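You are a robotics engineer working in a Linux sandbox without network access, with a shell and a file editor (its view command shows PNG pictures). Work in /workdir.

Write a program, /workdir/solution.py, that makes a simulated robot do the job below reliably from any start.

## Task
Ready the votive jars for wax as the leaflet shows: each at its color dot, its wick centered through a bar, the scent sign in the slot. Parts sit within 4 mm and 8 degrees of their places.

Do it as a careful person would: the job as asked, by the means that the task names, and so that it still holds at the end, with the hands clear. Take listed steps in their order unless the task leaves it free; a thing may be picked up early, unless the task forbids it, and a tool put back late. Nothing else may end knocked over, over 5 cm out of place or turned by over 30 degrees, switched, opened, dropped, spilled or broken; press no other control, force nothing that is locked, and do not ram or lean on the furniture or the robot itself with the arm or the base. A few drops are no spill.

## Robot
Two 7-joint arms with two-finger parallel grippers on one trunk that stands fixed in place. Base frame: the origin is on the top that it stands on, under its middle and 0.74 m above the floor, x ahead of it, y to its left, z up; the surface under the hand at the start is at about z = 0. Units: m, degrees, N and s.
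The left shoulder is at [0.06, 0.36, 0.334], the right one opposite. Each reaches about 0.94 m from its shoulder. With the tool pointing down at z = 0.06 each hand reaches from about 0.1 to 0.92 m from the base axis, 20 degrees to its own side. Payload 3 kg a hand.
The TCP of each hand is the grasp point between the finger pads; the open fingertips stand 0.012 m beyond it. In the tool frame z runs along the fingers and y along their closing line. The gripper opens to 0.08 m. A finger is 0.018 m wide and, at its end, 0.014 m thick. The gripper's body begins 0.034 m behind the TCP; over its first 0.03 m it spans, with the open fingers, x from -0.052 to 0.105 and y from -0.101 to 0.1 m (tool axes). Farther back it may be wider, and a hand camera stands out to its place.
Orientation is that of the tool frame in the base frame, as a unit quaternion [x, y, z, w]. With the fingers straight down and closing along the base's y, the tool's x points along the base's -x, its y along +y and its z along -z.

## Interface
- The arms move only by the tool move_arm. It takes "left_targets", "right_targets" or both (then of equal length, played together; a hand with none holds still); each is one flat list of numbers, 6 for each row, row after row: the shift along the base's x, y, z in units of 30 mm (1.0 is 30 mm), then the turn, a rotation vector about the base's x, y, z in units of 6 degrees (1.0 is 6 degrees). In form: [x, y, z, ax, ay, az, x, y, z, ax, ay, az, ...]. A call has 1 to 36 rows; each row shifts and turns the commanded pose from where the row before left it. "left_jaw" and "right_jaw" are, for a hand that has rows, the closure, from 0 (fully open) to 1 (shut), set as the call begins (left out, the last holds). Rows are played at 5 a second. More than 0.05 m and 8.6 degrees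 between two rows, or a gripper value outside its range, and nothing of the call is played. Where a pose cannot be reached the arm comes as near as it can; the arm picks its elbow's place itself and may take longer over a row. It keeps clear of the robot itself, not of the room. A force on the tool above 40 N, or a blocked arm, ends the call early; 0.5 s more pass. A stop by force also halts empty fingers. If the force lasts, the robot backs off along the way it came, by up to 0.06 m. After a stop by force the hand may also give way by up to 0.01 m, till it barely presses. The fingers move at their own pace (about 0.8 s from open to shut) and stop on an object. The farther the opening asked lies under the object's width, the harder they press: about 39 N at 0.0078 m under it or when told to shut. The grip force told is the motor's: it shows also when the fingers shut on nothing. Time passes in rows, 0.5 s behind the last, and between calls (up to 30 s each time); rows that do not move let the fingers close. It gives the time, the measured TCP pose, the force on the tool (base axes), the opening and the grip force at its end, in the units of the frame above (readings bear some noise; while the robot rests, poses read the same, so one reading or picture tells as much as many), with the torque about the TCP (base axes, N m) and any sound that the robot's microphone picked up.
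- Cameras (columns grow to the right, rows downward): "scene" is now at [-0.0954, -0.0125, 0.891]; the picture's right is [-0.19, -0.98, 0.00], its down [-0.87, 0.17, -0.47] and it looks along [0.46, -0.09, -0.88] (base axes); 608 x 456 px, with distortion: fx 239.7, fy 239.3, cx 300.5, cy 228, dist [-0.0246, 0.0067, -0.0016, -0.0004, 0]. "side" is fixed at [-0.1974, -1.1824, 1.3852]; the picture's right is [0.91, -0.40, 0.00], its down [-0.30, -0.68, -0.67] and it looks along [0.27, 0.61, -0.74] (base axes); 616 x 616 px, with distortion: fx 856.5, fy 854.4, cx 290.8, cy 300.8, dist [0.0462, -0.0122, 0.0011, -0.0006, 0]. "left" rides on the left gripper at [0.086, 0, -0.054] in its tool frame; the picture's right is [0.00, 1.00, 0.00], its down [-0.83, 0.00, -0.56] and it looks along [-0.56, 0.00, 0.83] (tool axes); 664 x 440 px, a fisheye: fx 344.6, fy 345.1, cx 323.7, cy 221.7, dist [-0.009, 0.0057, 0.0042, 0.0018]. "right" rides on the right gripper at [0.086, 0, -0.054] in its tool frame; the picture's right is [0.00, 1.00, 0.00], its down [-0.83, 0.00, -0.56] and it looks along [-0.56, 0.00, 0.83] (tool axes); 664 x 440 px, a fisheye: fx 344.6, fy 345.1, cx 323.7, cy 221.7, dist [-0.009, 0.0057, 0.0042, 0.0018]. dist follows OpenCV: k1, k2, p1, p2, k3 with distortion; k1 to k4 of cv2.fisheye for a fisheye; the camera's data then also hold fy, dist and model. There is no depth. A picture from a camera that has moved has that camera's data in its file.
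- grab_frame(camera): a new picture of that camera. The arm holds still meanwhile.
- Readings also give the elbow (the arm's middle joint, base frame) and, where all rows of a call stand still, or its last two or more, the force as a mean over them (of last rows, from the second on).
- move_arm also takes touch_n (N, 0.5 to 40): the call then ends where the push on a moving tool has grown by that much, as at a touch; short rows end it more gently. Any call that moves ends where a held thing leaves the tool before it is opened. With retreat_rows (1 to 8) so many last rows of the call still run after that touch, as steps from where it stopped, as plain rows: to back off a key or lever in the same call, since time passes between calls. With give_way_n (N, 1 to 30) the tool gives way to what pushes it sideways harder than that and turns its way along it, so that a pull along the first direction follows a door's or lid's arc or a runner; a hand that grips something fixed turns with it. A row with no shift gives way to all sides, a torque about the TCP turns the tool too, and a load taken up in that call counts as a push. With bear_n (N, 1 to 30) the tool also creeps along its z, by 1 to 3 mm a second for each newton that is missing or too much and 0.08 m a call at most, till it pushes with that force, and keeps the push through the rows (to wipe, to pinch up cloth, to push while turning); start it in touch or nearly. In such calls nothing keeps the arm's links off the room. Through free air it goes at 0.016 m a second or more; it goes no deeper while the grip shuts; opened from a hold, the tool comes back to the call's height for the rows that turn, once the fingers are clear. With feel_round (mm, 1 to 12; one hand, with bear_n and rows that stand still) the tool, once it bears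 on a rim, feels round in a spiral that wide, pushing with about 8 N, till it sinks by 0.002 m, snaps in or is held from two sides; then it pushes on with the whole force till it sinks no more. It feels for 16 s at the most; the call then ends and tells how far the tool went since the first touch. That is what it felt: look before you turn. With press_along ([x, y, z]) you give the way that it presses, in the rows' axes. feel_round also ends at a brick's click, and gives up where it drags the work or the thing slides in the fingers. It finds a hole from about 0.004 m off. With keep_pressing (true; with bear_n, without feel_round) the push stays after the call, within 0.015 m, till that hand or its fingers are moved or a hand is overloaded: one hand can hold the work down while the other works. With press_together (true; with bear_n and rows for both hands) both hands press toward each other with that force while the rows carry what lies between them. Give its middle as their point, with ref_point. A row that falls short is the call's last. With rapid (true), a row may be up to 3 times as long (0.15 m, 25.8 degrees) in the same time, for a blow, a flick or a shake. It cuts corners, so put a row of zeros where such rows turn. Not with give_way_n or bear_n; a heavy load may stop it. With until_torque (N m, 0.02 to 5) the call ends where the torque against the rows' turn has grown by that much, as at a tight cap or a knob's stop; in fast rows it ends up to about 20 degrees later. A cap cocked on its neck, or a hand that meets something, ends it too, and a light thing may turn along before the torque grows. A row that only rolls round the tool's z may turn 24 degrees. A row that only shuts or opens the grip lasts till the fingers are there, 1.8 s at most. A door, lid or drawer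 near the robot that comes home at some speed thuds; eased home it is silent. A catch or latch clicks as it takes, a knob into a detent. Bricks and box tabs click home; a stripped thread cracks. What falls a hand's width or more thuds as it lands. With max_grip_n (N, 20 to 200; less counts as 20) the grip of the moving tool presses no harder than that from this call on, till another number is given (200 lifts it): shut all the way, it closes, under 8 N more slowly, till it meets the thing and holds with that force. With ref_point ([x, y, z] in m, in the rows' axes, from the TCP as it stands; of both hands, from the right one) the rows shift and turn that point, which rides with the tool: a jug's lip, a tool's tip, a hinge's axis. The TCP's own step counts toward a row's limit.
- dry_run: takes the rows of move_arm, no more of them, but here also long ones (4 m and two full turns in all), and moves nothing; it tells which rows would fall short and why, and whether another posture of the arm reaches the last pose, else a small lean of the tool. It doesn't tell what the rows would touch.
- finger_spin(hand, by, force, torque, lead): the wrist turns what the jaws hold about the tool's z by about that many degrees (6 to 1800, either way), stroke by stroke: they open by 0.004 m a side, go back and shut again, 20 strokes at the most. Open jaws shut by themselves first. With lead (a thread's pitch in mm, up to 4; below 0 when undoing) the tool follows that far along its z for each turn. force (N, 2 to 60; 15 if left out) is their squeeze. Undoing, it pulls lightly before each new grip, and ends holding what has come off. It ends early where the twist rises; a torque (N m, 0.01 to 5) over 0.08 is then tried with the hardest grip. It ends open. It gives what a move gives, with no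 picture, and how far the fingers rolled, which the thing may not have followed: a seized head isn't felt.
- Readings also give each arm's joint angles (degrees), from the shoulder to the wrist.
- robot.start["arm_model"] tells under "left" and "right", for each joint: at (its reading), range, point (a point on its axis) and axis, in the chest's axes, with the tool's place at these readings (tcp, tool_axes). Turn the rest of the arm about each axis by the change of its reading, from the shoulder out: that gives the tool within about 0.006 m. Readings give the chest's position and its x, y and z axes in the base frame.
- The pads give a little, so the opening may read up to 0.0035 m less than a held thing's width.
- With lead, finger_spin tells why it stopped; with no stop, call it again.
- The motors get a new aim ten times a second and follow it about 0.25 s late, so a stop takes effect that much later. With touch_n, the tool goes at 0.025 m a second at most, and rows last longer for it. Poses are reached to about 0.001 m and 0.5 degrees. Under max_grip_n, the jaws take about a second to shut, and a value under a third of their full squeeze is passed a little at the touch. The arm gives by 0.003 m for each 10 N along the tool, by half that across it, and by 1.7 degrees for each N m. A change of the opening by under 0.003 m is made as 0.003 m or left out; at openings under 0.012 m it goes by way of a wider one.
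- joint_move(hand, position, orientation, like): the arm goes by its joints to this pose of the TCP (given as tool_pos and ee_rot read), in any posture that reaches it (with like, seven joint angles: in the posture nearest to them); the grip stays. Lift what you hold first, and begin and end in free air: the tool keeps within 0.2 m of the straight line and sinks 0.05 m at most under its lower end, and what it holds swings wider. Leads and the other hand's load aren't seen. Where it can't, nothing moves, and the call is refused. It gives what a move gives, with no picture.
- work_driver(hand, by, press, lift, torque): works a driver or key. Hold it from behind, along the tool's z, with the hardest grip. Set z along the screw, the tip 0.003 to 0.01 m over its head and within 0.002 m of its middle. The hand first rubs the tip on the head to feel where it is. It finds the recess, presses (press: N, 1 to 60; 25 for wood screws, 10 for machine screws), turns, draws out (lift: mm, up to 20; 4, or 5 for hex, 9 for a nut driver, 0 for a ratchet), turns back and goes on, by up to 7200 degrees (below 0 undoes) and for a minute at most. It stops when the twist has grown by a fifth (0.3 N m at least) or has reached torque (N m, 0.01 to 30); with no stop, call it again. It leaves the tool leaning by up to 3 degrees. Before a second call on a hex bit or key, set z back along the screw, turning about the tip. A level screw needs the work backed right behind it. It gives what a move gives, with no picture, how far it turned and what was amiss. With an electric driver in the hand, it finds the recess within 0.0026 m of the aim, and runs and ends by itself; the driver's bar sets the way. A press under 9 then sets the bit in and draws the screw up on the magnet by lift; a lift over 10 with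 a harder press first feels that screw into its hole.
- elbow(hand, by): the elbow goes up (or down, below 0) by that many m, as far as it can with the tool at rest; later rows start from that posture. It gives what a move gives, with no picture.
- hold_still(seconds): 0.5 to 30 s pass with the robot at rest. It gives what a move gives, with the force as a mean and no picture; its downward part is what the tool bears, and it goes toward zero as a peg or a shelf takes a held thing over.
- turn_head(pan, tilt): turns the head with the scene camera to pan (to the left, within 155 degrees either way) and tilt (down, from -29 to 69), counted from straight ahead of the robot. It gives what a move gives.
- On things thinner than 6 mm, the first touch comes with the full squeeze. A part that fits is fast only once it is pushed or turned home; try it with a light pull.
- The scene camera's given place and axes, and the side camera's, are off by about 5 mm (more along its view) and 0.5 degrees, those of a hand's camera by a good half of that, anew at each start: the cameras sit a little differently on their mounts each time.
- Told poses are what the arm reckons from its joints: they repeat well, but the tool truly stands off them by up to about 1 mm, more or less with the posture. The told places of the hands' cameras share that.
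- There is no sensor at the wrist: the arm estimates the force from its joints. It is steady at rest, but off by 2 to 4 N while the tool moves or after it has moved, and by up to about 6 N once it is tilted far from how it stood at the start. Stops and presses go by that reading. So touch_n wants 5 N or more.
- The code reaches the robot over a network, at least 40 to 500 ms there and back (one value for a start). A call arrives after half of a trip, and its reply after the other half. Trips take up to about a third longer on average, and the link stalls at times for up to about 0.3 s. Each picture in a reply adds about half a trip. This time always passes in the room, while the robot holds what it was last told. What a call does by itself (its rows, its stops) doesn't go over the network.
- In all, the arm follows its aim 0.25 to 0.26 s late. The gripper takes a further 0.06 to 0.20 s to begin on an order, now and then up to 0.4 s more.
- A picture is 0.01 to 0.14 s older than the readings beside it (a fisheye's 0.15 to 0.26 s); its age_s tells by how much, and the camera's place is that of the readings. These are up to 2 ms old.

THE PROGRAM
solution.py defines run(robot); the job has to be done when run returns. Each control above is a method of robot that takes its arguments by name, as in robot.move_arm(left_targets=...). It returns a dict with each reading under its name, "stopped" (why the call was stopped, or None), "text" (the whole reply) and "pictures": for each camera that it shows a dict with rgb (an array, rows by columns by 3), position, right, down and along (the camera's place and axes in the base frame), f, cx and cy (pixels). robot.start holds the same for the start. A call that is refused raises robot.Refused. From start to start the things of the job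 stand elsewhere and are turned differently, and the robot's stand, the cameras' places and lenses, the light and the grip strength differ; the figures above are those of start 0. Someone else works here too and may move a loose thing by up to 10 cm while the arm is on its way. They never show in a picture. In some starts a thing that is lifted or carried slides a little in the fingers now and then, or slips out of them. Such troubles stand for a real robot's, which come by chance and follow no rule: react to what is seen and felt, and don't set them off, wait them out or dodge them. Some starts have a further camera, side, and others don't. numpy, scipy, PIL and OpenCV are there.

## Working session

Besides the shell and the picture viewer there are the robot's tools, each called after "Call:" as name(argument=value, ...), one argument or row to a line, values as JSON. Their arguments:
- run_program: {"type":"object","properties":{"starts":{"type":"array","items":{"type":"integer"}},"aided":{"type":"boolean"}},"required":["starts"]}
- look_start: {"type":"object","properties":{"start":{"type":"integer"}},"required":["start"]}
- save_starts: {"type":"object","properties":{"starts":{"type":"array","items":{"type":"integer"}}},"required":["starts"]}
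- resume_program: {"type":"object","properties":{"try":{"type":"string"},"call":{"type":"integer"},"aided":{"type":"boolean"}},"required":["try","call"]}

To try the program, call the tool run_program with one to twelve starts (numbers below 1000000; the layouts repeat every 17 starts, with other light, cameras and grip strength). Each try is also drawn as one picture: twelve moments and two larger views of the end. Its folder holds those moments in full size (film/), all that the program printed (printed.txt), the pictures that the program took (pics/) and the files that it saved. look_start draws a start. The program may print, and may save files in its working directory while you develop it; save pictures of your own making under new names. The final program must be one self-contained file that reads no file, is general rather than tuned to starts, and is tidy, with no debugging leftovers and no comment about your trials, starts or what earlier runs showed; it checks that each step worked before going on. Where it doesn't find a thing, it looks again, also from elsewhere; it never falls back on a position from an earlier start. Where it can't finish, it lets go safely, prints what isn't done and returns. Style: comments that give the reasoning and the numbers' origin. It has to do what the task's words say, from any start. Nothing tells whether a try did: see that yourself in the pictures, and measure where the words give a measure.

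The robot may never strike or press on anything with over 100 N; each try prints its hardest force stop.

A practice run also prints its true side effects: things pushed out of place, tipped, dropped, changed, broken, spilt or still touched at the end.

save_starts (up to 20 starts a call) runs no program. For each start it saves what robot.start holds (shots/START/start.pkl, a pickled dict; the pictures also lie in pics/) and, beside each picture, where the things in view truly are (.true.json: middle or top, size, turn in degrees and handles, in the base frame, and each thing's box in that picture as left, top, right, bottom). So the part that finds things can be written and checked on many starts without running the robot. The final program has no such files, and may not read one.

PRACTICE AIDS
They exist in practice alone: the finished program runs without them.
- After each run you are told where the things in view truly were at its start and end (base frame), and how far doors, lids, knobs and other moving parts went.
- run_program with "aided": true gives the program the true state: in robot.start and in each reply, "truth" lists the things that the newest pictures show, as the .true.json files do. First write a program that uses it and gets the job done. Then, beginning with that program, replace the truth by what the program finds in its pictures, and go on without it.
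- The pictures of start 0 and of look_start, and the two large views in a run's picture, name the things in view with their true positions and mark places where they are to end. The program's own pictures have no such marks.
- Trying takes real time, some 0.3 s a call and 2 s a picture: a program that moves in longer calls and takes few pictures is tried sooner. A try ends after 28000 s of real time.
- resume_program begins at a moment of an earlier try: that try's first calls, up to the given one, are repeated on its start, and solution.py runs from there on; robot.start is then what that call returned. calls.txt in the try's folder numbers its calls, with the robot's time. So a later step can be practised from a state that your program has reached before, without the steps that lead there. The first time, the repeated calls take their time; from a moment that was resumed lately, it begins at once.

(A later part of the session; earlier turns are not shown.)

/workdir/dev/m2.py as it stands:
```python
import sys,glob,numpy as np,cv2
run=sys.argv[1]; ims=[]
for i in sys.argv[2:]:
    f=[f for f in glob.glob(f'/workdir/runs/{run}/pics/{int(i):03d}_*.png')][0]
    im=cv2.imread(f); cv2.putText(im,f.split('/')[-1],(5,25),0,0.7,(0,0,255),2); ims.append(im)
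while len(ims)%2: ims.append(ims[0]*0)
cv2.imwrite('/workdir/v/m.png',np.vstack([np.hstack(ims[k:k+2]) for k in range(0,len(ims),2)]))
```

```bash
cd /workdir; sed -n 1,172p src/40_vision.py | sed -n '60,172p'; sed -n 218,226p src/40_vision.py; sed -n 303,333p src/40_vision.py; sed -n 380,402p src/40_vision.py; cat dev/off.py; python3 dev/m2.py 036_start106 522 526 530 534
```

```text
    eye, edge = np.nonzero((facing[0] != facing[1]) & crosswise)
    outward = unit(np.cross(outline[edge, TANGENT], rays[eye, edge]))
    return eye, edge, outward * np.sign((outward * outline[edge, OUTWARD]).sum(1))[:, None]


class Camera:
    """What is learnt about a hand's camera during the job."""

    def __init__(self):
        self.mount_error = np.eye(4)    # from the told pose to the true one
        self.white = None               # the tray's colour in its pictures


class View:
    """One fisheye picture, with the robot's solids as they stood when it was taken."""

    def __init__(self, picture, told, camera, screens):
        self.picture, self.told, self.camera, self.screens = picture, told, camera, screens
        self.focal = np.array([picture["f"], picture["fy"]])
        self.centre = np.array([picture["cx"], picture["cy"]])
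        self.size = np.array(picture["rgb"].shape[1::-1])
        # The lens as a table from the angle off the axis to the radius in the picture.
        self.angles = np.linspace(0, 1.4, 700)
        self.radii = self.angles * np.polyval([*picture["dist"][::-1], 1], self.angles ** 2)
        self.grid = np.stack(np.meshgrid(*[np.arange(0, n, 4) for n in self.size]), -1)
        self.free = ~self.covered(screens)
        rgb = picture["rgb"].astype(np.float32)
        if camera.white is None:
            camera.white = self._tray_colour(rgb)
        self.image = cv2.GaussianBlur(rgb / camera.white, (0, 0), 0.7)
        self.maps = colour_maps(self.image)

    def _tray_colour(self, rgb):
        """Tray and leaflet are the lightest things on the table."""
        points = self.on_level(self.grid, 0)
        colours = rgb[::4, ::4][self.free & within_table(points) & (np.abs(points[..., 1]) < 0.45)]
        lightness = colours.min(1)
        return np.median(colours[lightness > 0.9 * np.percentile(lightness, 96)], 0)

    @property
    def pose(self):
        return self.told @ self.camera.mount_error

    def to_pixels(self, local):
        side = np.hypot(local[..., 0], local[..., 1]) + 1e-12
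        radius = np.interp(np.arctan2(side, local[..., 2]), self.angles, self.radii)
        return self.centre + self.focal * local[..., :2] * (radius / side)[..., None]

    def to_rays(self, pixels):
        offsets = (pixels - self.centre) / self.focal
        angle = np.interp(norm(offsets), self.radii, self.angles)[..., None]
        return np.concatenate([unit(offsets) * np.sin(angle), np.cos(angle)], -1)

    def project(self, points):
        return self.to_pixels(apply(inverse(self.pose), points))

    def on_level(self, pixels, z):
        pose = self.pose
        rays = self.to_rays(pixels) @ pose[:3, :3].T
        return pose[:3, 3] + rays * ((z - pose[2, 3]) / np.minimum(rays[..., 2:], -1e-3))

    def inside(self, pixels, margin=4):
        # The picture's corners lie outside the lens's circle.
        return (((pixels > margin) & (pixels < self.size - 1 - margin)).all(-1)
                & (norm((pixels - self.centre) / self.focal) < 1.08))

    def hidden(self, points, solids):
        return hidden_from(self.pose[:3, 3], points, solids)

    def covered(self, solids):
        """Every fourth pixel: whether one of the solids stands before the table there."""
        points = self.on_level(self.grid, 0).reshape(-1, 3)
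        return self.hidden(points, solids).reshape(self.grid.shape[:2])

    def find_edges(self, shape, pose, reach, solids):
        """Seeks the picture's edge within reach (pixels) of each visible point of the outline."""
        relative = inverse(self.pose) @ pose
        _, edge, outward = silhouette(shape.outline, inverse(relative)[None, :3, 3])
        outline = shape.outline[edge]
        pixels = self.to_pixels(apply(relative, outline[:, POINT]))
        own = placed(shape.solids, pose, -0.0006)
        seen = self.inside(pixels) & ~self.hidden(apply(pose, outline[:, POINT]),
                                                  self.screens + solids + own)
        outline, outward, pixels = outline[seen], outward[seen], pixels[seen]
        across = unit(self.to_pixels(apply(relative, outline[:, POINT] + 1e-4 * outward)) - pixels)
        offsets = np.arange(-reach - 3, reach + 3.1, 0.5)
        line = pixels[:, None] + offsets[:, None] * across[:, None]
        sideways = across[:, None, ::-1] * (1.2, -1.2)
        profile = sum(sample(self.image, line + i * sideways) for i in (-1, 0, 1)) / 3
        likeness = sample(self.maps[shape.colour], line)
        # Slope and colour step at each offset within reach, and one more on either side.
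        slope = norm(profile[:, 7:-3] - profile[:, 3:-7])
        inner = np.maximum.reduce([likeness[:, i:i - 10] for i in (0, 2, 4)])
        step = (inner - likeness[:, 10:])[:, 1:-1]
        before, here, after = slope[:, :-2], slope[:, 1:-1], slope[:, 2:]
        offsets = offsets[6:-6]
        # The grain of the pictures makes slopes up to about 0.03.
        merit = ((here >= before) & (here > after) & (here > 0.03)) * here / (here + 0.06)
        merit = merit * np.clip(0.5 + step * (outline[:, INSET, 2:] > 0), 0.25, None)
        best = (merit * np.exp(-(offsets / reach) ** 2)).argmax(1)
        pick = np.arange(len(best)), best
        # A parabola through the steepest sample and its neighbours places the edge between them.
        bend = np.minimum((before - 2 * here + after)[pick], -1e-9)
        offset = offsets[best] + 0.25 * (before - after)[pick] / bend
        found = merit[pick] > 0.05
        rays = self.to_rays(pixels + offset[:, None] * across)
        normals = unit(np.cross(outline[:, TANGENT] @ relative[:3, :3].T, rays))
        normals *= np.sign((normals @ relative[:3, :3] * outward).sum(1))[:, None]
        inner, outer = [sample(self.maps[shape.colour], self.to_pixels(apply(
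            relative, outline[:, POINT] + outward * by))) for by in (-outline[:, INSET, 2:], 0.003)]
        return Edges(outline[found, POINT], normals[found], offset[found], len(outline),
                     (inner - outer)[outline[:, INSET, 2] > 0])

# colour across it, and how many points of it were visible.
Fit = collections.namedtuple("Fit", "pose sharp colour points")


def within_table(points):
    """The part of the table that the arms can work on."""
    return (points[..., 0] > -0.03) & (points[..., 0] < 0.72) & (np.abs(points[..., 1]) < 0.85)


    return poses[0]


def quality(fit):
    """A thing in plain view gets 1.0 to 1.4, an outline laid at random about 0.5."""
    return fit.sharp + fit.colour / 2


def evidence(fit):
    """Grows with the length of outline explained."""
    return fit.points * (quality(fit) - 0.5)


def is_sure(fit):
    """Before the cream tray, glass and wicks make hardly any step of colour.

    The fewer points show, the better they have to fit.
    """
    return fit.points > 3 and max(quality(fit), fit.sharp) > 0.74 + 1 / (fit.points + 1)


def is_gone(fit):
    """Stray edges meet up to a third of the outline of a thing that isn't there."""
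    return fit.sharp < 0.4


def likeliest(expected, other):
    """The expected fit, unless the other one is clearly better, and not by hiding a poor part."""
    shows_enough = other.points > 0.6 * expected.points and evidence(other) > evidence(expected)
    return other if shows_enough and quality(other) > quality(expected) + 0.1 else expected



def candidates_at_rest(shape, rest, patches, level, area):
    """Poses of a shape in one of its rests, wherever the views show the colour of its spot."""
    spot, places = rest.spot + level * UP, []
    for each in patches:
        view = each.view
        width = 1 + round(view.focal[0] * shape.spot_size / (view.pose[2, 3] - spot[2]))
        small = cv2.morphologyEx(each.unclaimed, cv2.MORPH_TOPHAT, np.ones((width, width)))
        places.append(view.on_level(np.argwhere(small > 0.5)[:, ::-1], spot[2]))
    places, cell = np.vstack(places), max(0.005, shape.spot_size / 10)
    places = np.unique((places[area(places), :2] / cell).round(), axis=0) * cell
    places, votes = np.c_[places, np.full(len(places), spot[2])], 0
    # Most of the views that show a place have to show the colour there.
    for each in patches:
        pixels = each.view.project(places)
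        votes += each.shows(pixels) * (sample(each.grown(4), pixels) - 0.5)
    spun = np.array([turn("z", yaw) @ shift(-spot[0], -spot[1], level) @ rest.pose
                     for yaw in range(0, rest.period or 1, 15)])
    poses = np.repeat(spun[None], (votes > 0).sum(), 0)
    poses[:, :, :2, 3] += places[votes > 0, None, :2]
    return poses.reshape(-1, 4, 4)

# offline harness: loads the program's source and turns logs into Views
import glob, pickle, time, sys
exec(''.join(open(f).read() for f in sorted(glob.glob('/workdir/src/*.py'))))
from mont import mont
def note(*a): pass
np.set_printoptions(precision=3,suppress=True,linewidth=200)
START=pickle.load(open('/workdir/shots/0/start.pkl','rb'))
MODELS={h:ArmModel(START['arm_model'][h],START['chest position']) for h in HANDS}
def tool_of(r,h): return pose_of(r[h+'_tool_pos'],Rotation.from_quat(r[h+'_ee_rot']).as_matrix())
def views_of(run,first=(2,6),white=None):
    L=pickle.load(open(f'/workdir/runs/{run}/log.pkl','rb')); cams={h:Camera() for h in HANDS}; out=[None]*len(L)
    if white is not None:
        for c in cams.values(): c.white=np.array(white,np.float32)
    for i in list(first)+[i for i in range(len(L)) if i not in first]:
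        tag,h,p,r=L[i]
        if h not in HANDS: continue
        o=HANDS[1-HANDS.index(h)]
        sc=placed(HAND_BODY[:3]+fingers(r[h+'_opening']),tool_of(r,h),0.002)+MODELS[o].links(r[o+'_joint angles'])+placed(HAND_BODY+fingers(r[o+'_opening']),tool_of(r,o),0.002)+MODELS[h].links(r[h+'_joint angles'])[:7]+placed(MODELS[h].pedestal+MODELS[o].pedestal+HEAD_POST,np.eye(4),0.006)
        v=View(p,pose_of(r[h+'_tool_pos'],(camera_pose(p)@inverse(CAMERA_MOUNT))[:3,:3])@CAMERA_MOUNT,cams[h],sc); v.r=r; v.hand=h; v.tag=tag; out[i]=v
    return out,cams
def draw(v,things,solids=(),img=None,sc=1):
    im=cv2.resize(v.picture['rgb'][:,:,::-1].copy(),None,fx=sc,fy=sc,interpolation=cv2.INTER_CUBIC) if img is None else img
    for shape,pose in things:
        _,e,_=silhouette(shape.outline,(inverse(pose)@v.pose)[None,:3,3]); P=apply(pose,shape.outline[e,POINT])
        hid=v.hidden(P,v.screens+list(solids)+placed(shape.solids,pose,-0.0006))
        for (x,y),h in zip(v.project(P),hid):
            x,y=int(round((x+.5)*sc-.5)),int(round((y+.5)*sc-.5))
            if 0<=x<im.shape[1] and 0<=y<im.shape[0]: cv2.circle(im,(x,y),1 if sc>1 else 0,(255,0,0) if h else (255,0,255),-1)
    return im
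def classes(v):
    pal=dict(amber=(0,128,255),green=(0,255,0),blue=(255,0,0),tan=(0,255,255),pale=(255,255,255),dark=(255,0,255))
    im=sum(v.maps[k][...,None]*np.array(c) for k,c in pal.items())
    fr=cv2.resize(v.free.astype(np.float32),None,fx=4,fy=4)[:440,:664,None]
    return np.clip(im*(0.4+0.6*fr)+30*(1-fr),0,255).astype(np.uint8)
```

View /workdir/v/m.png

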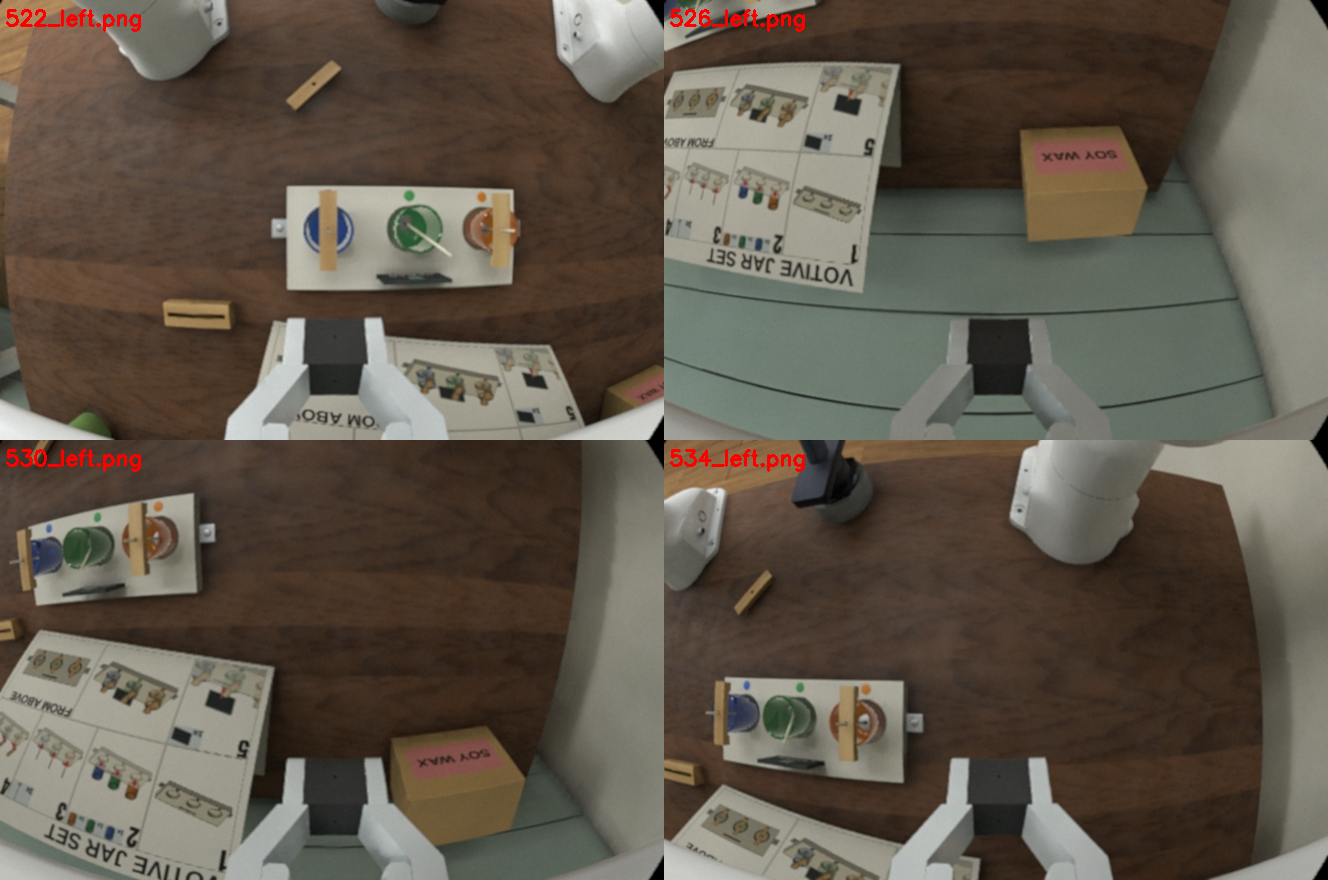

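```bash
cd /workdir; ls; ls dev src; wc -l src/*; cat src/10_geometry.py src/20_robot_shape.py
```

```text
dev
pics
runs
shots
solution.py
src
src_v1
src_v2
src_v3
src_v4
src_v5
src_v6
src_v7
src_v8
src_v9
start0
v
dev:
b1.py
b2.py
b3.py
b4.py
build.sh
c1.py
e1.py
e10.py
e11.py
e2.py
e3.py
e4.py
e5.py
e6.py
e7.py
e8.py
e9.py
ed.py
final.py
final_v9.py
g0.py
g1.py
g2.py
g3.py
g4.py
h1.py
h2.pkl
h2.py
h3.py
h4.py
k1.py
k2.py
k3.py
k4.py
lint.py
logm.py
logm2.py
m1.py
m2.py
mont.py
off.py
p1.py
p2.py
p3.py
p4.py
p5.py
p6.py
p7.py
pl.py
q1.py
q2.py
q3.py
s1.py
s2.py
s3.py
s4.py
s5.py
s6.py
spy.py
sum.py
t1.py
t2.py
t3.py
t4.py
t5.py
t6.py
t7.py
t8.py
vis0.py
w1.py
w2.py
xlib.py
y1.py
y10.py
y11.py
y12.py
y2.py
y3.py
y3b.py
y4.pkl
y4.py
y5.py
y6.py
y7.py
y8.py
y9.py
z1.py
z2.pkl
z2.py
z3.py

src:
10_geometry.py
20_robot_shape.py
30_shapes.py
40_vision.py
50_arm.py
60_bench.py
70_handling.py
80_job.py
   192 src/10_geometry.py
   150 src/20_robot_shape.py
   249 src/30_shapes.py
   550 src/40_vision.py
   285 src/50_arm.py
   354 src/60_bench.py
   405 src/70_handling.py
   262 src/80_job.py
  2447 total
"""Readies three votive jars for wax: jars, wicks, bars and the scent sign, in the leaflet's order.

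The hands' cameras survey the table and are trued up on the tray. Each part is found by its colour
and located by fitting its outline to edges. One move at a time is then planned against solids
that stand for the robot and the room. A part is looked at before it is gripped, in the fingers,
and after it is put down; what has been moved or has fallen is sought anew and the plan is redone.
"""

import collections
import contextlib
import copy
import functools
import itertools
import math

import cv2
import numpy as np
from scipy.sparse.csgraph import dijkstra
from scipy.spatial.transform import Rotation


# ----------------------------------------------------------------------------
# Poses and solids. A pose is a 4 x 4 matrix; lengths are in m, angles in degrees.
# ----------------------------------------------------------------------------

def pose_of(position=(0, 0, 0), axes=np.eye(3)):
    pose = np.eye(4)
    pose[:3, :3], pose[:3, 3] = axes, position
    return pose


def shift(x=0.0, y=0.0, z=0.0):
    return pose_of((x, y, z))


def turn(axis, degrees):
    return pose_of(axes=Rotation.from_euler(axis, degrees, degrees=True).as_matrix())


def nudge(step):
    """The pose for a shift (first three numbers) and a rotation vector in radians."""
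    return pose_of(step[:3], cv2.Rodrigues(np.array(step[3:6], float))[0])


def inverse(pose):
    return np.linalg.inv(pose)


def apply(pose, points):
    """Points through one pose, or through each of a stack of poses."""
    points = np.asarray(points, float)
    if pose.ndim == 2:
        return points @ pose[:3, :3].T + pose[:3, 3]
    return points @ pose[:, :3, :3].transpose(0, 2, 1) + pose[:, None, :3, 3]


def norm(vectors):
    return np.sqrt(np.einsum("...i,...i", vectors, vectors))


def unit(vectors):
    return vectors / (norm(vectors)[..., None] + 1e-12)


def wrap(degrees, period=360):
    return (degrees + period / 2) % period - period / 2


def heading(vector):
    return math.degrees(math.atan2(vector[1], vector[0]))


def angle_between(a, b):
    return math.degrees(math.acos(np.clip(unit(a) @ unit(b), -1, 1)))


def apart(a, b):
    """Distance and angle between two poses."""
    cosine = (np.trace(a[:3, :3].T @ b[:3, :3]) - 1) / 2
    return norm(a[:3, 3] - b[:3, 3]), math.degrees(math.acos(np.clip(cosine, -1, 1)))


def ring(count):
    """Unit vectors round the z axis."""
    angles = np.arange(count) * 2 * np.pi / count
    return np.stack([np.cos(angles), np.sin(angles), 0 * angles], 1)


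class Solid:
    """A box, or with is_round a cylinder along z, grown all round by pad."""

    def __init__(self, pose, half, is_round=False, pad=0.0, samples=None):
        self.pose, self.half = pose, np.array(half, float)
        self.is_round, self.pad = is_round, pad
        self.radius = norm(self.half[1:] if is_round else self.half) + pad
        self.samples = self._edge_samples() if samples is None else samples

    def _edge_samples(self):
        # Convex bodies first meet with an edge or a corner, so edge points stand
        # for the whole. Walls and table need none: the hand's own edges meet them.
        if self.half.max() > 0.5:
            return np.zeros((0, 3))
        ticks = [np.linspace(-h, h, 1 + math.ceil(2 * h / 0.008)) for h in self.half]
        if self.is_round:
            rim = ring(max(1, round(2 * np.pi * self.half[0] / 0.008))) * self.half
            return np.vstack([rim + (0, 0, z) for z in (-self.half[2], self.half[2])]
                             + [[(0, 0, z) for z in ticks[2]]])
        grid = np.stack(np.meshgrid(*ticks), -1).reshape(-1, 3)
        return grid[(np.abs(grid) >= self.half - 1e-9).sum(1) >= 2]

    def at(self, pose, pad=0.0):
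        return Solid(pose @ self.pose, self.half, self.is_round, self.pad + pad, self.samples)

    def local_distance(self, points):
        x, y, z = np.moveaxis(points, -1, 0)
        if self.is_round:
            overs = [np.sqrt(x * x + y * y) - self.half[0], np.abs(z) - self.half[2]]
        else:
            overs = [np.abs(along) - half for along, half in zip((x, y, z), self.half)]
        outside = np.sqrt(sum(np.maximum(over, 0) ** 2 for over in overs))
        return outside + np.minimum(functools.reduce(np.maximum, overs), 0) - self.pad

    def distance(self, points):
        """Signed distance of points from the surface."""
        return self.local_distance((points - self.pose[:3, 3]) @ self.pose[:3, :3])

    def blocks(self, eye, points):
        """Whether the solid lies on the line from the eye to each point."""
        start = (eye - self.pose[:3, 3]) @ self.pose[:3, :3]
        rays = (points - eye) @ self.pose[:3, :3] + 1e-12
        half = np.maximum(self.half + self.pad, 0)
        crossings = np.stack([(-half - start) / rays, (half - start) / rays])
        enter, leave = crossings.min(0).max(1), crossings.max(0).min(1)
        if self.is_round:
            square = (rays[:, :2] ** 2).sum(1)
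            nearest = -rays[:, :2] @ start[:2] / square
            chord = nearest ** 2 - (start[:2] @ start[:2] - half[0] ** 2) / square
            root = np.sqrt(np.maximum(chord, 0))
            enter, leave = np.maximum(enter, nearest - root), np.minimum(leave, nearest + root)
        return np.maximum(enter, 0) < np.minimum(leave, 1)


def box(xs, ys, zs):
    low, high = np.sort([xs, ys, zs], axis=1).T
    return Solid(shift(*(low + high) / 2), (high - low) / 2)


def cylinder(radius, zs):
    return Solid(shift(z=sum(zs) / 2), (radius, radius, abs(zs[1] - zs[0]) / 2), True)


def capsule(start, end, radius):
    start, end = np.array(start, float), np.array(end, float)
    along = unit(end - start)
    across = unit(np.cross(along, np.eye(3)[np.argmin(np.abs(along))]))
    axes = np.stack([across, np.cross(along, across), along], 1)
    return Solid(pose_of((start + end) / 2, axes), (0, 0, norm(end - start) / 2), True, radius)


def placed(solids, pose, pad=0.0):
    return [solid.at(pose, pad) for solid in solids]


def hidden_from(eye, points, solids):
    result = np.zeros(len(points), bool)
    centres = np.reshape([solid.pose[:3, 3] for solid in solids], (-1, 3)) - eye
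    aside = norm(centres) ** 2 - (unit(points - eye) @ centres.T).max(0, initial=0) ** 2
    for solid, square in zip(solids, aside):
        if square < (solid.radius + abs(solid.pad)) ** 2:
            result |= solid.blocks(eye, points)
    return result


def clearance(poses, carried, obstacles, enough):
    """For each pose, the gap (told up to enough) between carried solids and obstacles."""
    gaps = np.full(len(poses), enough)
    extent = max(norm(solid.pose[:3, 3]) + solid.radius for solid in carried) + enough
    obstacles = [each for each in obstacles if (each.distance(poses[:, :3, 3]) < extent).any()]
    for solid in carried:
        frames = poses @ solid.pose
        for obstacle in obstacles:
            near = np.flatnonzero(obstacle.distance(frames[:, :3, 3]) - solid.radius < gaps)
            near = near[gaps[near] > -0.01]
            if not len(near):
                continue
            relative = inverse(obstacle.pose) @ frames[near]
            gap = obstacle.local_distance(apply(relative, solid.samples)).min(1) - solid.pad
            if len(obstacle.samples):
                theirs = (obstacle.samples - relative[:, None, :3, 3]) @ relative[:, :3, :3]
                gap = np.minimum(gap, solid.local_distance(theirs).min(1) - obstacle.pad)
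            gaps[near] = np.minimum(gaps[near], gap)
    return gaps


# ----------------------------------------------------------------------------
# The robot's shape and reach
# ----------------------------------------------------------------------------

HANDS = ("left", "right")
FULL_OPENING = 0.08
FINGERTIP = 0.012                       # beyond the TCP
TOOL_DOWN = np.diag([-1.0, 1.0, -1.0])  # fingers down, closing along the base's y
# The hand camera's nominal mount: it looks 34 degrees off the fingers' direction.
CAMERA_MOUNT = shift(0.086, 0, -0.054) @ turn("y", -34.2) @ turn("z", 90)

# Outlines within the given envelope of the gripper, as one hand's camera shows the other.
HAND_BODY = [
    box((-0.020, 0.020), (-0.094, 0.094), (-0.042, -0.034)),
    box((-0.025, 0.025), (-0.102, 0.102), (-0.062, -0.040)),
    box((-0.032, 0.032), (-0.102, 0.102), (-0.105, -0.060)),
    box((-0.053, -0.020), (-0.018, 0.018), (-0.090, -0.039)),   # block on its back
    box((0.070, 0.110), (-0.015, 0.015), (-0.088, -0.043)),     # camera
    box((0.030, 0.080), (-0.010, 0.010), (-0.100, -0.062)),     # camera bracket
    capsule((0, 0, -0.135), (0, 0, -0.240), 0.052),             # last link
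]
FINGER = [box((-0.009, 0.009), (0, 0.014), (-0.006, FINGERTIP)),
          box((-0.010, 0.010), (0.002, 0.020), (-0.016, -0.006)),
          box((-0.0105, 0.0105), (0.006, 0.027), (-0.034, -0.016))]
# The head's post: its foot, the plate on that, and the pole that leans back.
HEAD_POST = [cylinder(0.05, (0, 0.09)), box((-0.10, 0.08), (-0.028, 0.028), (0.085, 0.115)),
             capsule((-0.01, 0, 0.1), (-0.165, 0, 0.85), 0.028)]


def fingers(opening):
    return [solid.at(turn("z", side) @ shift(y=opening / 2))
            for solid in FINGER for side in (0, 180)]


def share_in_view(points, opening):
    """The share of these points (tool frame) that the hand's camera sees past the fingers."""
    local = apply(inverse(CAMERA_MOUNT), points)
    # The picture reaches 36 degrees above and below the camera's axis.
    inside = np.abs(local[:, 1]) < 0.72 * local[:, 2]
    screens = placed(fingers(opening), np.eye(4), 0.002)
    return np.mean(inside & ~hidden_from(CAMERA_MOUNT[:3, 3], points, screens))


def tool_poses(states):
    """Poses from rows of (x, y, z, yaw, pitch, roll).

    All angles zero is fingers down with the camera toward the robot. Pitch turns
    about the closing line; above zero it lifts the camera over the fingertips.
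    """
    states = np.atleast_2d(states)
    poses = np.tile(np.eye(4), (len(states), 1, 1))
    angles = states[:, 3:] * (1, 1, -1)
    poses[:, :3, :3] = Rotation.from_euler("ZYX", angles, degrees=True).as_matrix() @ TOOL_DOWN
    poses[:, :3, 3] = states[:, :3]
    return poses


def states_of(poses):
    poses = poses.reshape(-1, 4, 4)
    angles = Rotation.from_matrix(poses[:, :3, :3] @ TOOL_DOWN).as_euler("ZYX", degrees=True)
    return np.hstack([poses[:, :3, 3], angles * (1, 1, -1)])


class ArmModel:
    """Where an arm's links are: as its joints read, or for a planned pose of the tool."""

    # From the joints' places in arm_model: shoulder to elbow, elbow to wrist, and
    # the last joint's offset from the wrist, beside and along the tool.
    UPPER, FORE, BESIDE, ALONG = 0.3266, 0.3928, 0.088, 0.207
    # The elbow's range leaves 0.213 to 0.719 m between shoulder and wrist.
    SPAN = (0.232, 0.695)

    def __init__(self, model, chest):
        self.model, self.chest = model, np.array(chest)
        self.shoulder = self.chest + model["point"][1]
        # The last joint's range, as a turn of the tool against the arm's plane.
        sense = -np.array(model["axis"][6]) @ np.array(model["tool_axes"][2])
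        low, high = np.sort(np.sign(sense) * np.array(model["range"][6]))
        self.twist_range = max(low + 12, -170), min(high - 12, 170)
        foot = shift(*self.shoulder[:2])
        self.pedestal = placed([cylinder(0.074, (0, 0.06)), cylinder(0.062, (0.06, 0.30)),
                                box((-0.155, 0.01), (-0.095, 0.095), (0, 0.10))], foot)
        # The shoulder turns with the arm; its x points the way that the arm reaches.
        self.shoulder_solids = [capsule((0, -0.065, 0), (0, 0.065, 0), 0.066),
                                capsule((0, -0.035, -0.07), (0, 0.035, -0.07), 0.062)]

    def links(self, angles):
        """Solids round the links from shoulder to wrist at these joint readings."""
        pose, points, axes = shift(*self.chest), [], []
        for angle, at, point, axis in zip(angles, self.model["at"], self.model["point"],
                                          self.model["axis"]):
            points.append(apply(pose, point))
            axes.append(pose[:3, :3] @ axis)
            spin = nudge(np.r_[0, 0, 0, np.radians(angle - at) * np.array(axis)])
            pose = pose @ shift(*point) @ spin @ shift(*-np.array(point))
        solids = [capsule(points[i] - 0.065 * axes[i], points[i] + 0.065 * axes[i], 0.064)
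                  for i in (1, 3, 5)]
        return solids + [capsule(points[1], points[2], 0.068), capsule(points[2], points[3], 0.068),
                         capsule(points[3], points[5], 0.075),
                         capsule(points[1] - (0, 0, 0.07), points[1], 0.09)]

    def posture(self, poses):
        """The elbow-up posture that the arm prefers, for each of a stack of tool poses."""
        along = poses[:, :3, 2]
        joint = poses[:, :3, 3] - self.ALONG * along - self.shoulder
        fore = unit(joint * (1, 1, 0)) + (0, 0, -0.6)
        for _ in range(12):
            # The wrist's offset lies in the plane of the forearm and the tool.
            beside = unit(fore - along * (fore * along).sum(1, keepdims=True))
            wrist = joint - self.BESIDE * beside
            span = norm(wrist)
            outward = unit(wrist * (1, 1, 0))
            cosine = (self.UPPER ** 2 + span ** 2 - self.FORE ** 2) / (2 * self.UPPER * span)
            rise = np.arcsin(wrist[:, 2] / span) + np.arccos(np.clip(cosine, -1, 1))
            elbow = self.UPPER * (outward * np.cos(rise)[:, None]
                                  + np.outer(np.sin(rise), (0, 0, 1)))
            # The forearm's own axis passes 12 degrees above the line from the elbow.
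            slope = np.arctan2((wrist - elbow)[:, 2], ((wrist - elbow) * outward).sum(1)) - 0.212
            fore = outward * np.cos(slope)[:, None] + np.outer(np.sin(slope), (0, 0, 1))
        sideways = np.cross((0, 0, 1), outward)
        hinge = np.cross(beside, along)
        bend = np.degrees(np.arccos(np.clip((fore * along).sum(1), -1, 1)))
        roll = np.degrees(np.arccos(np.clip((hinge * sideways).sum(1), -1, 1)))
        twist = np.degrees(np.arctan2((beside * poses[:, :3, 1]).sum(1) * -1,
                                      (beside * poses[:, :3, 0]).sum(1) * -1))
        # Ease: 0 at a limit, 1 well inside all of them. A straight wrist is singular.
        ease = np.minimum.reduce([
            (span - self.SPAN[0]) / 0.05, (self.SPAN[1] - span) / 0.05, (bend - 18) / 15,
            (135 - bend) / 20, (115 - roll) / 35, (norm(wrist[:, :2]) - 0.12) / 0.06,
            (twist - self.twist_range[0]) / 25, (self.twist_range[1] - twist) / 25])
        balls = [(wrist + side * hinge, 0.056) for side in (-0.06, 0, 0.06)]
        balls += [(wrist + (elbow - wrist) * share, 0.07) for share in (0.25, 0.5, 0.75)]
        balls += [(elbow + side * sideways, 0.066) for side in (-0.065, 0.065)]
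        return dict(ease=np.minimum(ease, 1), outward=outward, sideways=sideways,
                    centres=np.stack([c for c, _ in balls], 1) + self.shoulder,
                    radii=np.array([r for _, r in balls]))

    def room(self, poses, obstacles, enough):
        """The ease of each pose, and the arm's gap from obstacles and its own pedestal."""
        posture = self.posture(poses)
        gaps = np.full(len(poses), enough)
        for obstacle in obstacles + self.pedestal:
            gaps = np.minimum(gaps, (obstacle.distance(posture["centres"])
                                     - posture["radii"]).min(1))
        frames = np.tile(shift(*self.shoulder), (len(poses), 1, 1))
        frames[:, :3, 0], frames[:, :3, 1] = posture["outward"], posture["sideways"]
        own = clearance(inverse(frames) @ poses, HAND_BODY, self.shoulder_solids, enough)
        return posture["ease"], np.minimum(gaps, own)
```

```bash
cd /workdir; cat src/50_arm.py
```

```text
# ----------------------------------------------------------------------------
# Moving an arm
# ----------------------------------------------------------------------------

class Trouble(Exception):
    """A step did not work; the message tells what was seen or felt."""


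class NoWay(Trouble):
    """No free way was found, and nothing has moved."""


TRAVEL_GAP = 0.016      # kept from everything in free air: pose errors and cut corners
ROW_LENGTH, ROW_TURN = 0.04, 8.0        # a row may have 0.05 m and 8.6 degrees
HOVER = 0.05            # this far back from a grip, the fingertips are clear of the thing
PARTS_HEIGHT = 0.12     # no part reaches higher, even a wick that stands on the tray
TOUCH = 9               # N: well over the 2 to 4 N by which the force of a moving arm is off
SHIFT_UNIT, TURN_UNIT, MOST_ROWS = 0.03, 6.0, 36


def rows_between(poses):
    shifts = np.diff(poses[:, :3, 3], axis=0) / SHIFT_UNIT
    turns = Rotation.from_matrix(poses[1:, :3, :3] @ poses[:-1, :3, :3].transpose(0, 2, 1))
    return np.hstack([shifts, turns.as_rotvec(degrees=True) / TURN_UNIT])


def straight(start, goal, step):
    """Poses on the straight line, both ends included."""
    distance, angle = apart(start, goal)
    shares = np.linspace(0, 1, 1 + max(1, math.ceil(max(distance / step, angle / ROW_TURN))))
    spin = Rotation.from_matrix(goal[:3, :3] @ start[:3, :3].T).as_rotvec()
    poses = np.tile(start, (len(shares), 1, 1))
    poses[:, :3, :3] = Rotation.from_rotvec(np.outer(shares, spin)).as_matrix() @ start[:3, :3]
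    poses[:, :3, 3] += np.outer(shares, goal[:3, 3] - start[:3, 3])
    return poses


class Arm:
    def __init__(self, bench, hand):
        self.bench, self.hand = bench, hand
        start = bench.robot.start
        told = start["arm_model"][hand]
        self.model = ArmModel(told, start["chest position"])
        self.pose = pose_of(self.model.chest + told["tcp"],
                            Rotation.from_matrix(np.array(told["tool_axes"]).T).as_matrix())
        self.mount = inverse(self.pose) @ camera_pose(start["pictures"][hand])
        self.camera = Camera()
        self.load, self.grip = None, None   # what is held, and its pose in the tool frame
        self.width, self.source = 0.0, None     # the width held, and where the load stood
        self.way_out = None                 # from among things, the pose in free air
        self.at_rest = True
        self.parked_solids = []

    def reading(self, name):
        return self.bench.readings[f"{self.hand}_{name}"]

    @property
    def opening(self):
        return self.reading("opening")

    def holds(self):
        """The pads give a little, and empty fingers read about 0."""
        return max(self.width - 0.0035, 0.001) < self.opening < self.width + 0.002

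    def own_solids(self):
        links = self.model.links(self.reading("joint angles"))
        return links + placed(HAND_BODY + fingers(self.opening), self.pose)

    def carried(self):
        load = placed(self.load.shape.solids, self.grip) if self.load else []
        return HAND_BODY + fingers(self.opening) + load

    def judge(self, poses, carried, obstacles, enough=0.03):
        """Ease and least gap of arm, hand and load at each pose."""
        ease, gaps = self.model.room(poses, obstacles, enough)
        hand = clearance(poses, carried, obstacles + self.model.pedestal, enough)
        return ease, np.minimum(gaps, hand)

    def grade(self, poses, opening, obstacles, rise, planning=True):
        """What it costs to work at each pose: infinite where it can't be done.

        An empty hand comes and goes along its fingers; a load goes straight up or down by rise.
        A plan keeps some room in reserve, since a thing is never held just as planned.
        """
        # Fingers at most 80 degrees from straight down, closing within 28 degrees of level.
        down, least_ease, least_gap = (0.17, 0.05, 0.003) if planning else (0.07, -0.1, 0.0005)
        costs = np.where((-poses[:, 2, 2] > down) & (np.abs(poses[:, 2, 1]) < 0.47), 0, np.inf)
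        for up, back in ((0, 0), (0, HOVER), (rise, 0), (0, HOVER / 2), (rise / 2, 0)):
            index = np.flatnonzero(np.isfinite(costs))
            if not len(index):
                break
            trial = shift(z=up) @ poses[index] @ shift(z=-back)
            ease, gaps = self.judge(trial, HAND_BODY, obstacles, 0.02)
            tips = clearance(trial, fingers(opening), obstacles, 0.005)
            cost = (1.5 * (1 - ease) ** 2 + 2.5 * (1 - gaps / 0.02) ** 2
                    + 0.5 * (1 - tips / 0.005) ** 2)
            cost[(ease < least_ease) | (gaps < least_gap) | (tips < least_gap - 0.0023)] = np.inf
            costs[index] = np.maximum(costs[index], cost)
        return costs

    # Ways are planned in (radius, azimuth, height, yaw against the azimuth, pitch, roll)
    # about the shoulder. A line in these goes round the pedestal and winds no joint up.

    def _polar(self, pose):
        x, y, z, yaw, pitch, roll = states_of(pose)[0]
        offset = (x, y) - self.model.shoulder[:2]
        azimuth = heading(offset)
        return np.array([norm(offset), azimuth, z, wrap(yaw - azimuth), pitch, roll])

    def _poses(self, polar):
        radius, azimuth, z, yaw, pitch, roll = np.atleast_2d(polar).T
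        x = self.model.shoulder[0] + radius * np.cos(np.radians(azimuth))
        y = self.model.shoulder[1] + radius * np.sin(np.radians(azimuth))
        return tool_poses(np.stack([x, y, z, yaw + azimuth, pitch, roll], 1))

    @staticmethod
    def _extent(a, b):
        """Upper bounds of the tool's travel and turn between polar states."""
        step = b - a
        arc = np.maximum(a[..., 0], b[..., 0]) * np.radians(step[..., 1])
        return (np.sqrt(step[..., 0] ** 2 + arc ** 2 + step[..., 2] ** 2),
                np.hypot(step[..., 1] + step[..., 3], step[..., 4]) + np.abs(step[..., 5]))

    def _leg(self, a, b, step, angle):
        travel, turning = self._extent(a, b)
        return self._poses(np.linspace(a, b, 1 + max(1, math.ceil(max(travel / step,
                                                                      turning / angle)))))

    def route(self, start, goal, carried, obstacles):
        """The shortest free chain of polar states over a few likely ones, or None."""
        ends = np.array([self._polar(start), self._polar(goal)])
        nodes = list(ends)
        for height in (0.07, 0.11, 0.15, 0.2, 0.27, 0.36, 0.46):
            for radius, azimuth, z, yaw, pitch, roll in ends:
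                if height > z - 0.02:
                    nodes += [(radius, azimuth, height, yaw, pitch, roll),
                              (np.clip(radius, 0.36, 0.5), azimuth, height, yaw, pitch / 2, 0)]
            middle = ends.mean(0)
            nodes += [(radius, middle[1], height, middle[3], middle[4], 0)
                      for radius in (0.28, 0.38, 0.5)]
        nodes = np.array(nodes, float)
        end_poses = self._poses(ends)
        end_ease, end_gaps = self.judge(end_poses, carried, obstacles)
        if end_ease[1] < -0.1 or end_gaps[1] < 0:
            return None

        def is_free(poses):
            # Either end may be tighter than free air; the demand grows away from it.
            away = norm(poses[:, None, :3, 3] - end_poses[:, :3, 3])
            ease, gaps = self.judge(poses, carried, obstacles, TRAVEL_GAP)
            return ((gaps >= np.minimum(TRAVEL_GAP, (end_gaps - 0.002 + away / 8).min(1)))
                    & (ease >= np.minimum(0.1, (end_ease - 0.1 + away).min(1))))

        nodes = np.vstack([ends, nodes[2:][is_free(self._poses(nodes[2:]))]])
        travel, turning = self._extent(nodes[:, None], nodes[None])
        costs = np.hypot(travel, turning * ROW_LENGTH / ROW_TURN / 2) + 0.02
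        proven = set()
        for _ in range(120):
            totals, before = dijkstra(costs, indices=0, return_predecessors=True)
            if np.isinf(totals[1]):
                break
            chain = [1]
            while chain[0]:
                chain.insert(0, before[chain[0]])
            for leg in zip(chain, chain[1:]):
                if leg not in proven and not is_free(self._leg(*nodes[list(leg)], 0.015, 6)).all():
                    costs[leg] = costs[leg[::-1]] = np.inf
                    break
                proven.add(leg)
            else:
                return nodes[chain]
        return None

    def reaches(self, poses):
        """Asks the robot whether it could follow these poses from where it stands."""
        keep = np.unique(np.linspace(0, len(poses) - 1, MOST_ROWS).round().astype(int))
        rows = rows_between(np.concatenate([[self.pose], poses[keep]]))
        reply = self.bench.robot.dry_run(**{f"{self.hand}_targets": rows.ravel().tolist()})
        return not any("fall short" in key for key in reply)

    def play(self, rows, **options):
        """Plays rows; returns why the robot stopped early, if it did."""
        stopped = None
        for first in range(0, len(rows), MOST_ROWS):
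            part = np.ravel(rows[first:first + MOST_ROWS]).tolist()
            self.at_rest = False
            self.bench.readings = self.bench.robot.move_arm(**{f"{self.hand}_targets": part},
                                                            **options)
            self.pose = pose_of(self.reading("tool_pos"),
                                Rotation.from_quat(self.reading("ee_rot")).as_matrix())
            stopped = self.bench.readings["stopped"]
            if stopped:
                break
        return stopped

    def slide(self, goal, step=0.02, **options):
        """Goes straight to a pose; returns why it stopped early, if it did."""
        return self.play(rows_between(straight(self.pose, goal, step)), **options)

    def feel_down(self, poses):
        """Goes gently through poses till something stops it; tells whether nothing did."""
        for pose in poses:
            stopped = self.slide(pose, 0.002, touch_n=TOUCH)
            note('down', np.round((self.pose - poses[-1])[:3, 3] * 1000, 1), stopped and stopped[:20], self.reading('wrist_force'))
            # A call that ends just short of the touch force leaves the arm bent by 2 to 3 mm.
            if stopped or (self.pose - pose)[2, 3] > 0.002:
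                return False
        return True

    def come_out(self):
        if self.way_out is not None:
            self.slide(self.way_out, 0.012)
            self.way_out = None

    def rise_clear(self):
        """Goes straight up till the hand is above anything that may stand on the table."""
        self.come_out()
        lowest = min(apply(self.pose @ solid.pose, solid.samples)[:, 2].min() - solid.pad
                     for solid in self.carried())
        if lowest < PARTS_HEIGHT + TRAVEL_GAP:
            self.slide(shift(z=PARTS_HEIGHT + TRAVEL_GAP - lowest) @ self.pose)

    def travel(self, goal, opening=None):
        """Goes to a pose through free air, with the empty fingers going to an opening."""
        self.come_out()
        carried = self.carried() + (fingers(opening) if opening is not None else [])
        chain = self.route(self.pose, goal, carried, self.bench.obstacles(self))
        if chain is None:
            raise NoWay(f"the {self.hand} hand has no free way")
        # Each leg repeats the pose before it: that row of rest keeps the corner sharp.
        step = ROW_LENGTH * (0.7 if self.load else 1)
        poses = np.concatenate([self._leg(a, b, step, ROW_TURN) for a, b in zip(chain, chain[1:])])
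        if not self.reaches(poses[1:]):
            raise NoWay(f"the {self.hand} arm would fall short")
        stopped = self.play(rows_between(poses), **({} if opening is None else self.jaw(opening)))
        distance, angle = apart(self.pose, goal)
        if stopped or distance > 0.008 or angle > 3:
            raise Trouble(f"the {self.hand} hand ended {1000 * distance:.0f} mm and "
                          f"{angle:.0f} degrees off its goal ({stopped or 'no stop'})")

    def jaw(self, opening):
        return {f"{self.hand}_jaw": float(np.clip(1 - opening / FULL_OPENING, 0, 1))}

    def set_fingers(self, opening, **options):
        """The rows of rest cover the gripper's delay and its slow, force-limited closing."""
        self.play(np.zeros((7 if opening == 0 else 3, 6)), **self.jaw(opening), **options)

    def look(self):
        """A picture at rest. It is up to 0.26 s old, and the arm as much behind its aim."""
        if not self.at_rest:
            self.bench.readings = self.bench.robot.hold_still(seconds=0.5)
            self.at_rest = True
        picture = self.bench.robot.grab_frame(camera=self.hand)["pictures"][self.hand]
        # The camera's axes are told more finely than the tool's. Its place is up to 2 mm off
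        # along the base's axes, which no fit of the mount makes up for; the tool's place is not.
        self.pose = pose_of(self.reading("tool_pos"),
                            (camera_pose(picture) @ inverse(self.mount))[:3, :3])
        other = self.bench.other(self)
        screens = placed(HAND_BODY[:3] + fingers(self.opening), self.pose, 0.001)
        screens += self.model.links(self.reading("joint angles"))
        screens += placed(other.own_solids(), np.eye(4), 0.002)
        screens += placed(self.model.pedestal + other.model.pedestal + HEAD_POST, np.eye(4), 0.006)
        return View(picture, self.pose @ self.mount, self.camera, screens)

    def pose_to_see(self, point, distance, yaw, pitch):
        """The tool's pose that shows a point in the open upper part of the picture."""
        pose = tool_poses((0, 0, 0, yaw, pitch, 0))[0]
        seen = apply(pose @ self.mount, distance * unit(np.array([0, -0.1, 1])))
        return shift(*point - seen) @ pose

    @property
    def parking_pose(self):
        """High in front of the shoulder, so that the other arm passes below."""
        return tool_poses((*self.model.shoulder[:2] + (0.30, 0), 0.52, 0, 30, 0))[0]

    @property
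    def is_parked(self):
        return apart(self.pose, self.parking_pose)[0] < 0.02

    def park(self):
        if not self.is_parked:
            self.travel(self.parking_pose)
        self.parked_solids = self.own_solids()
```

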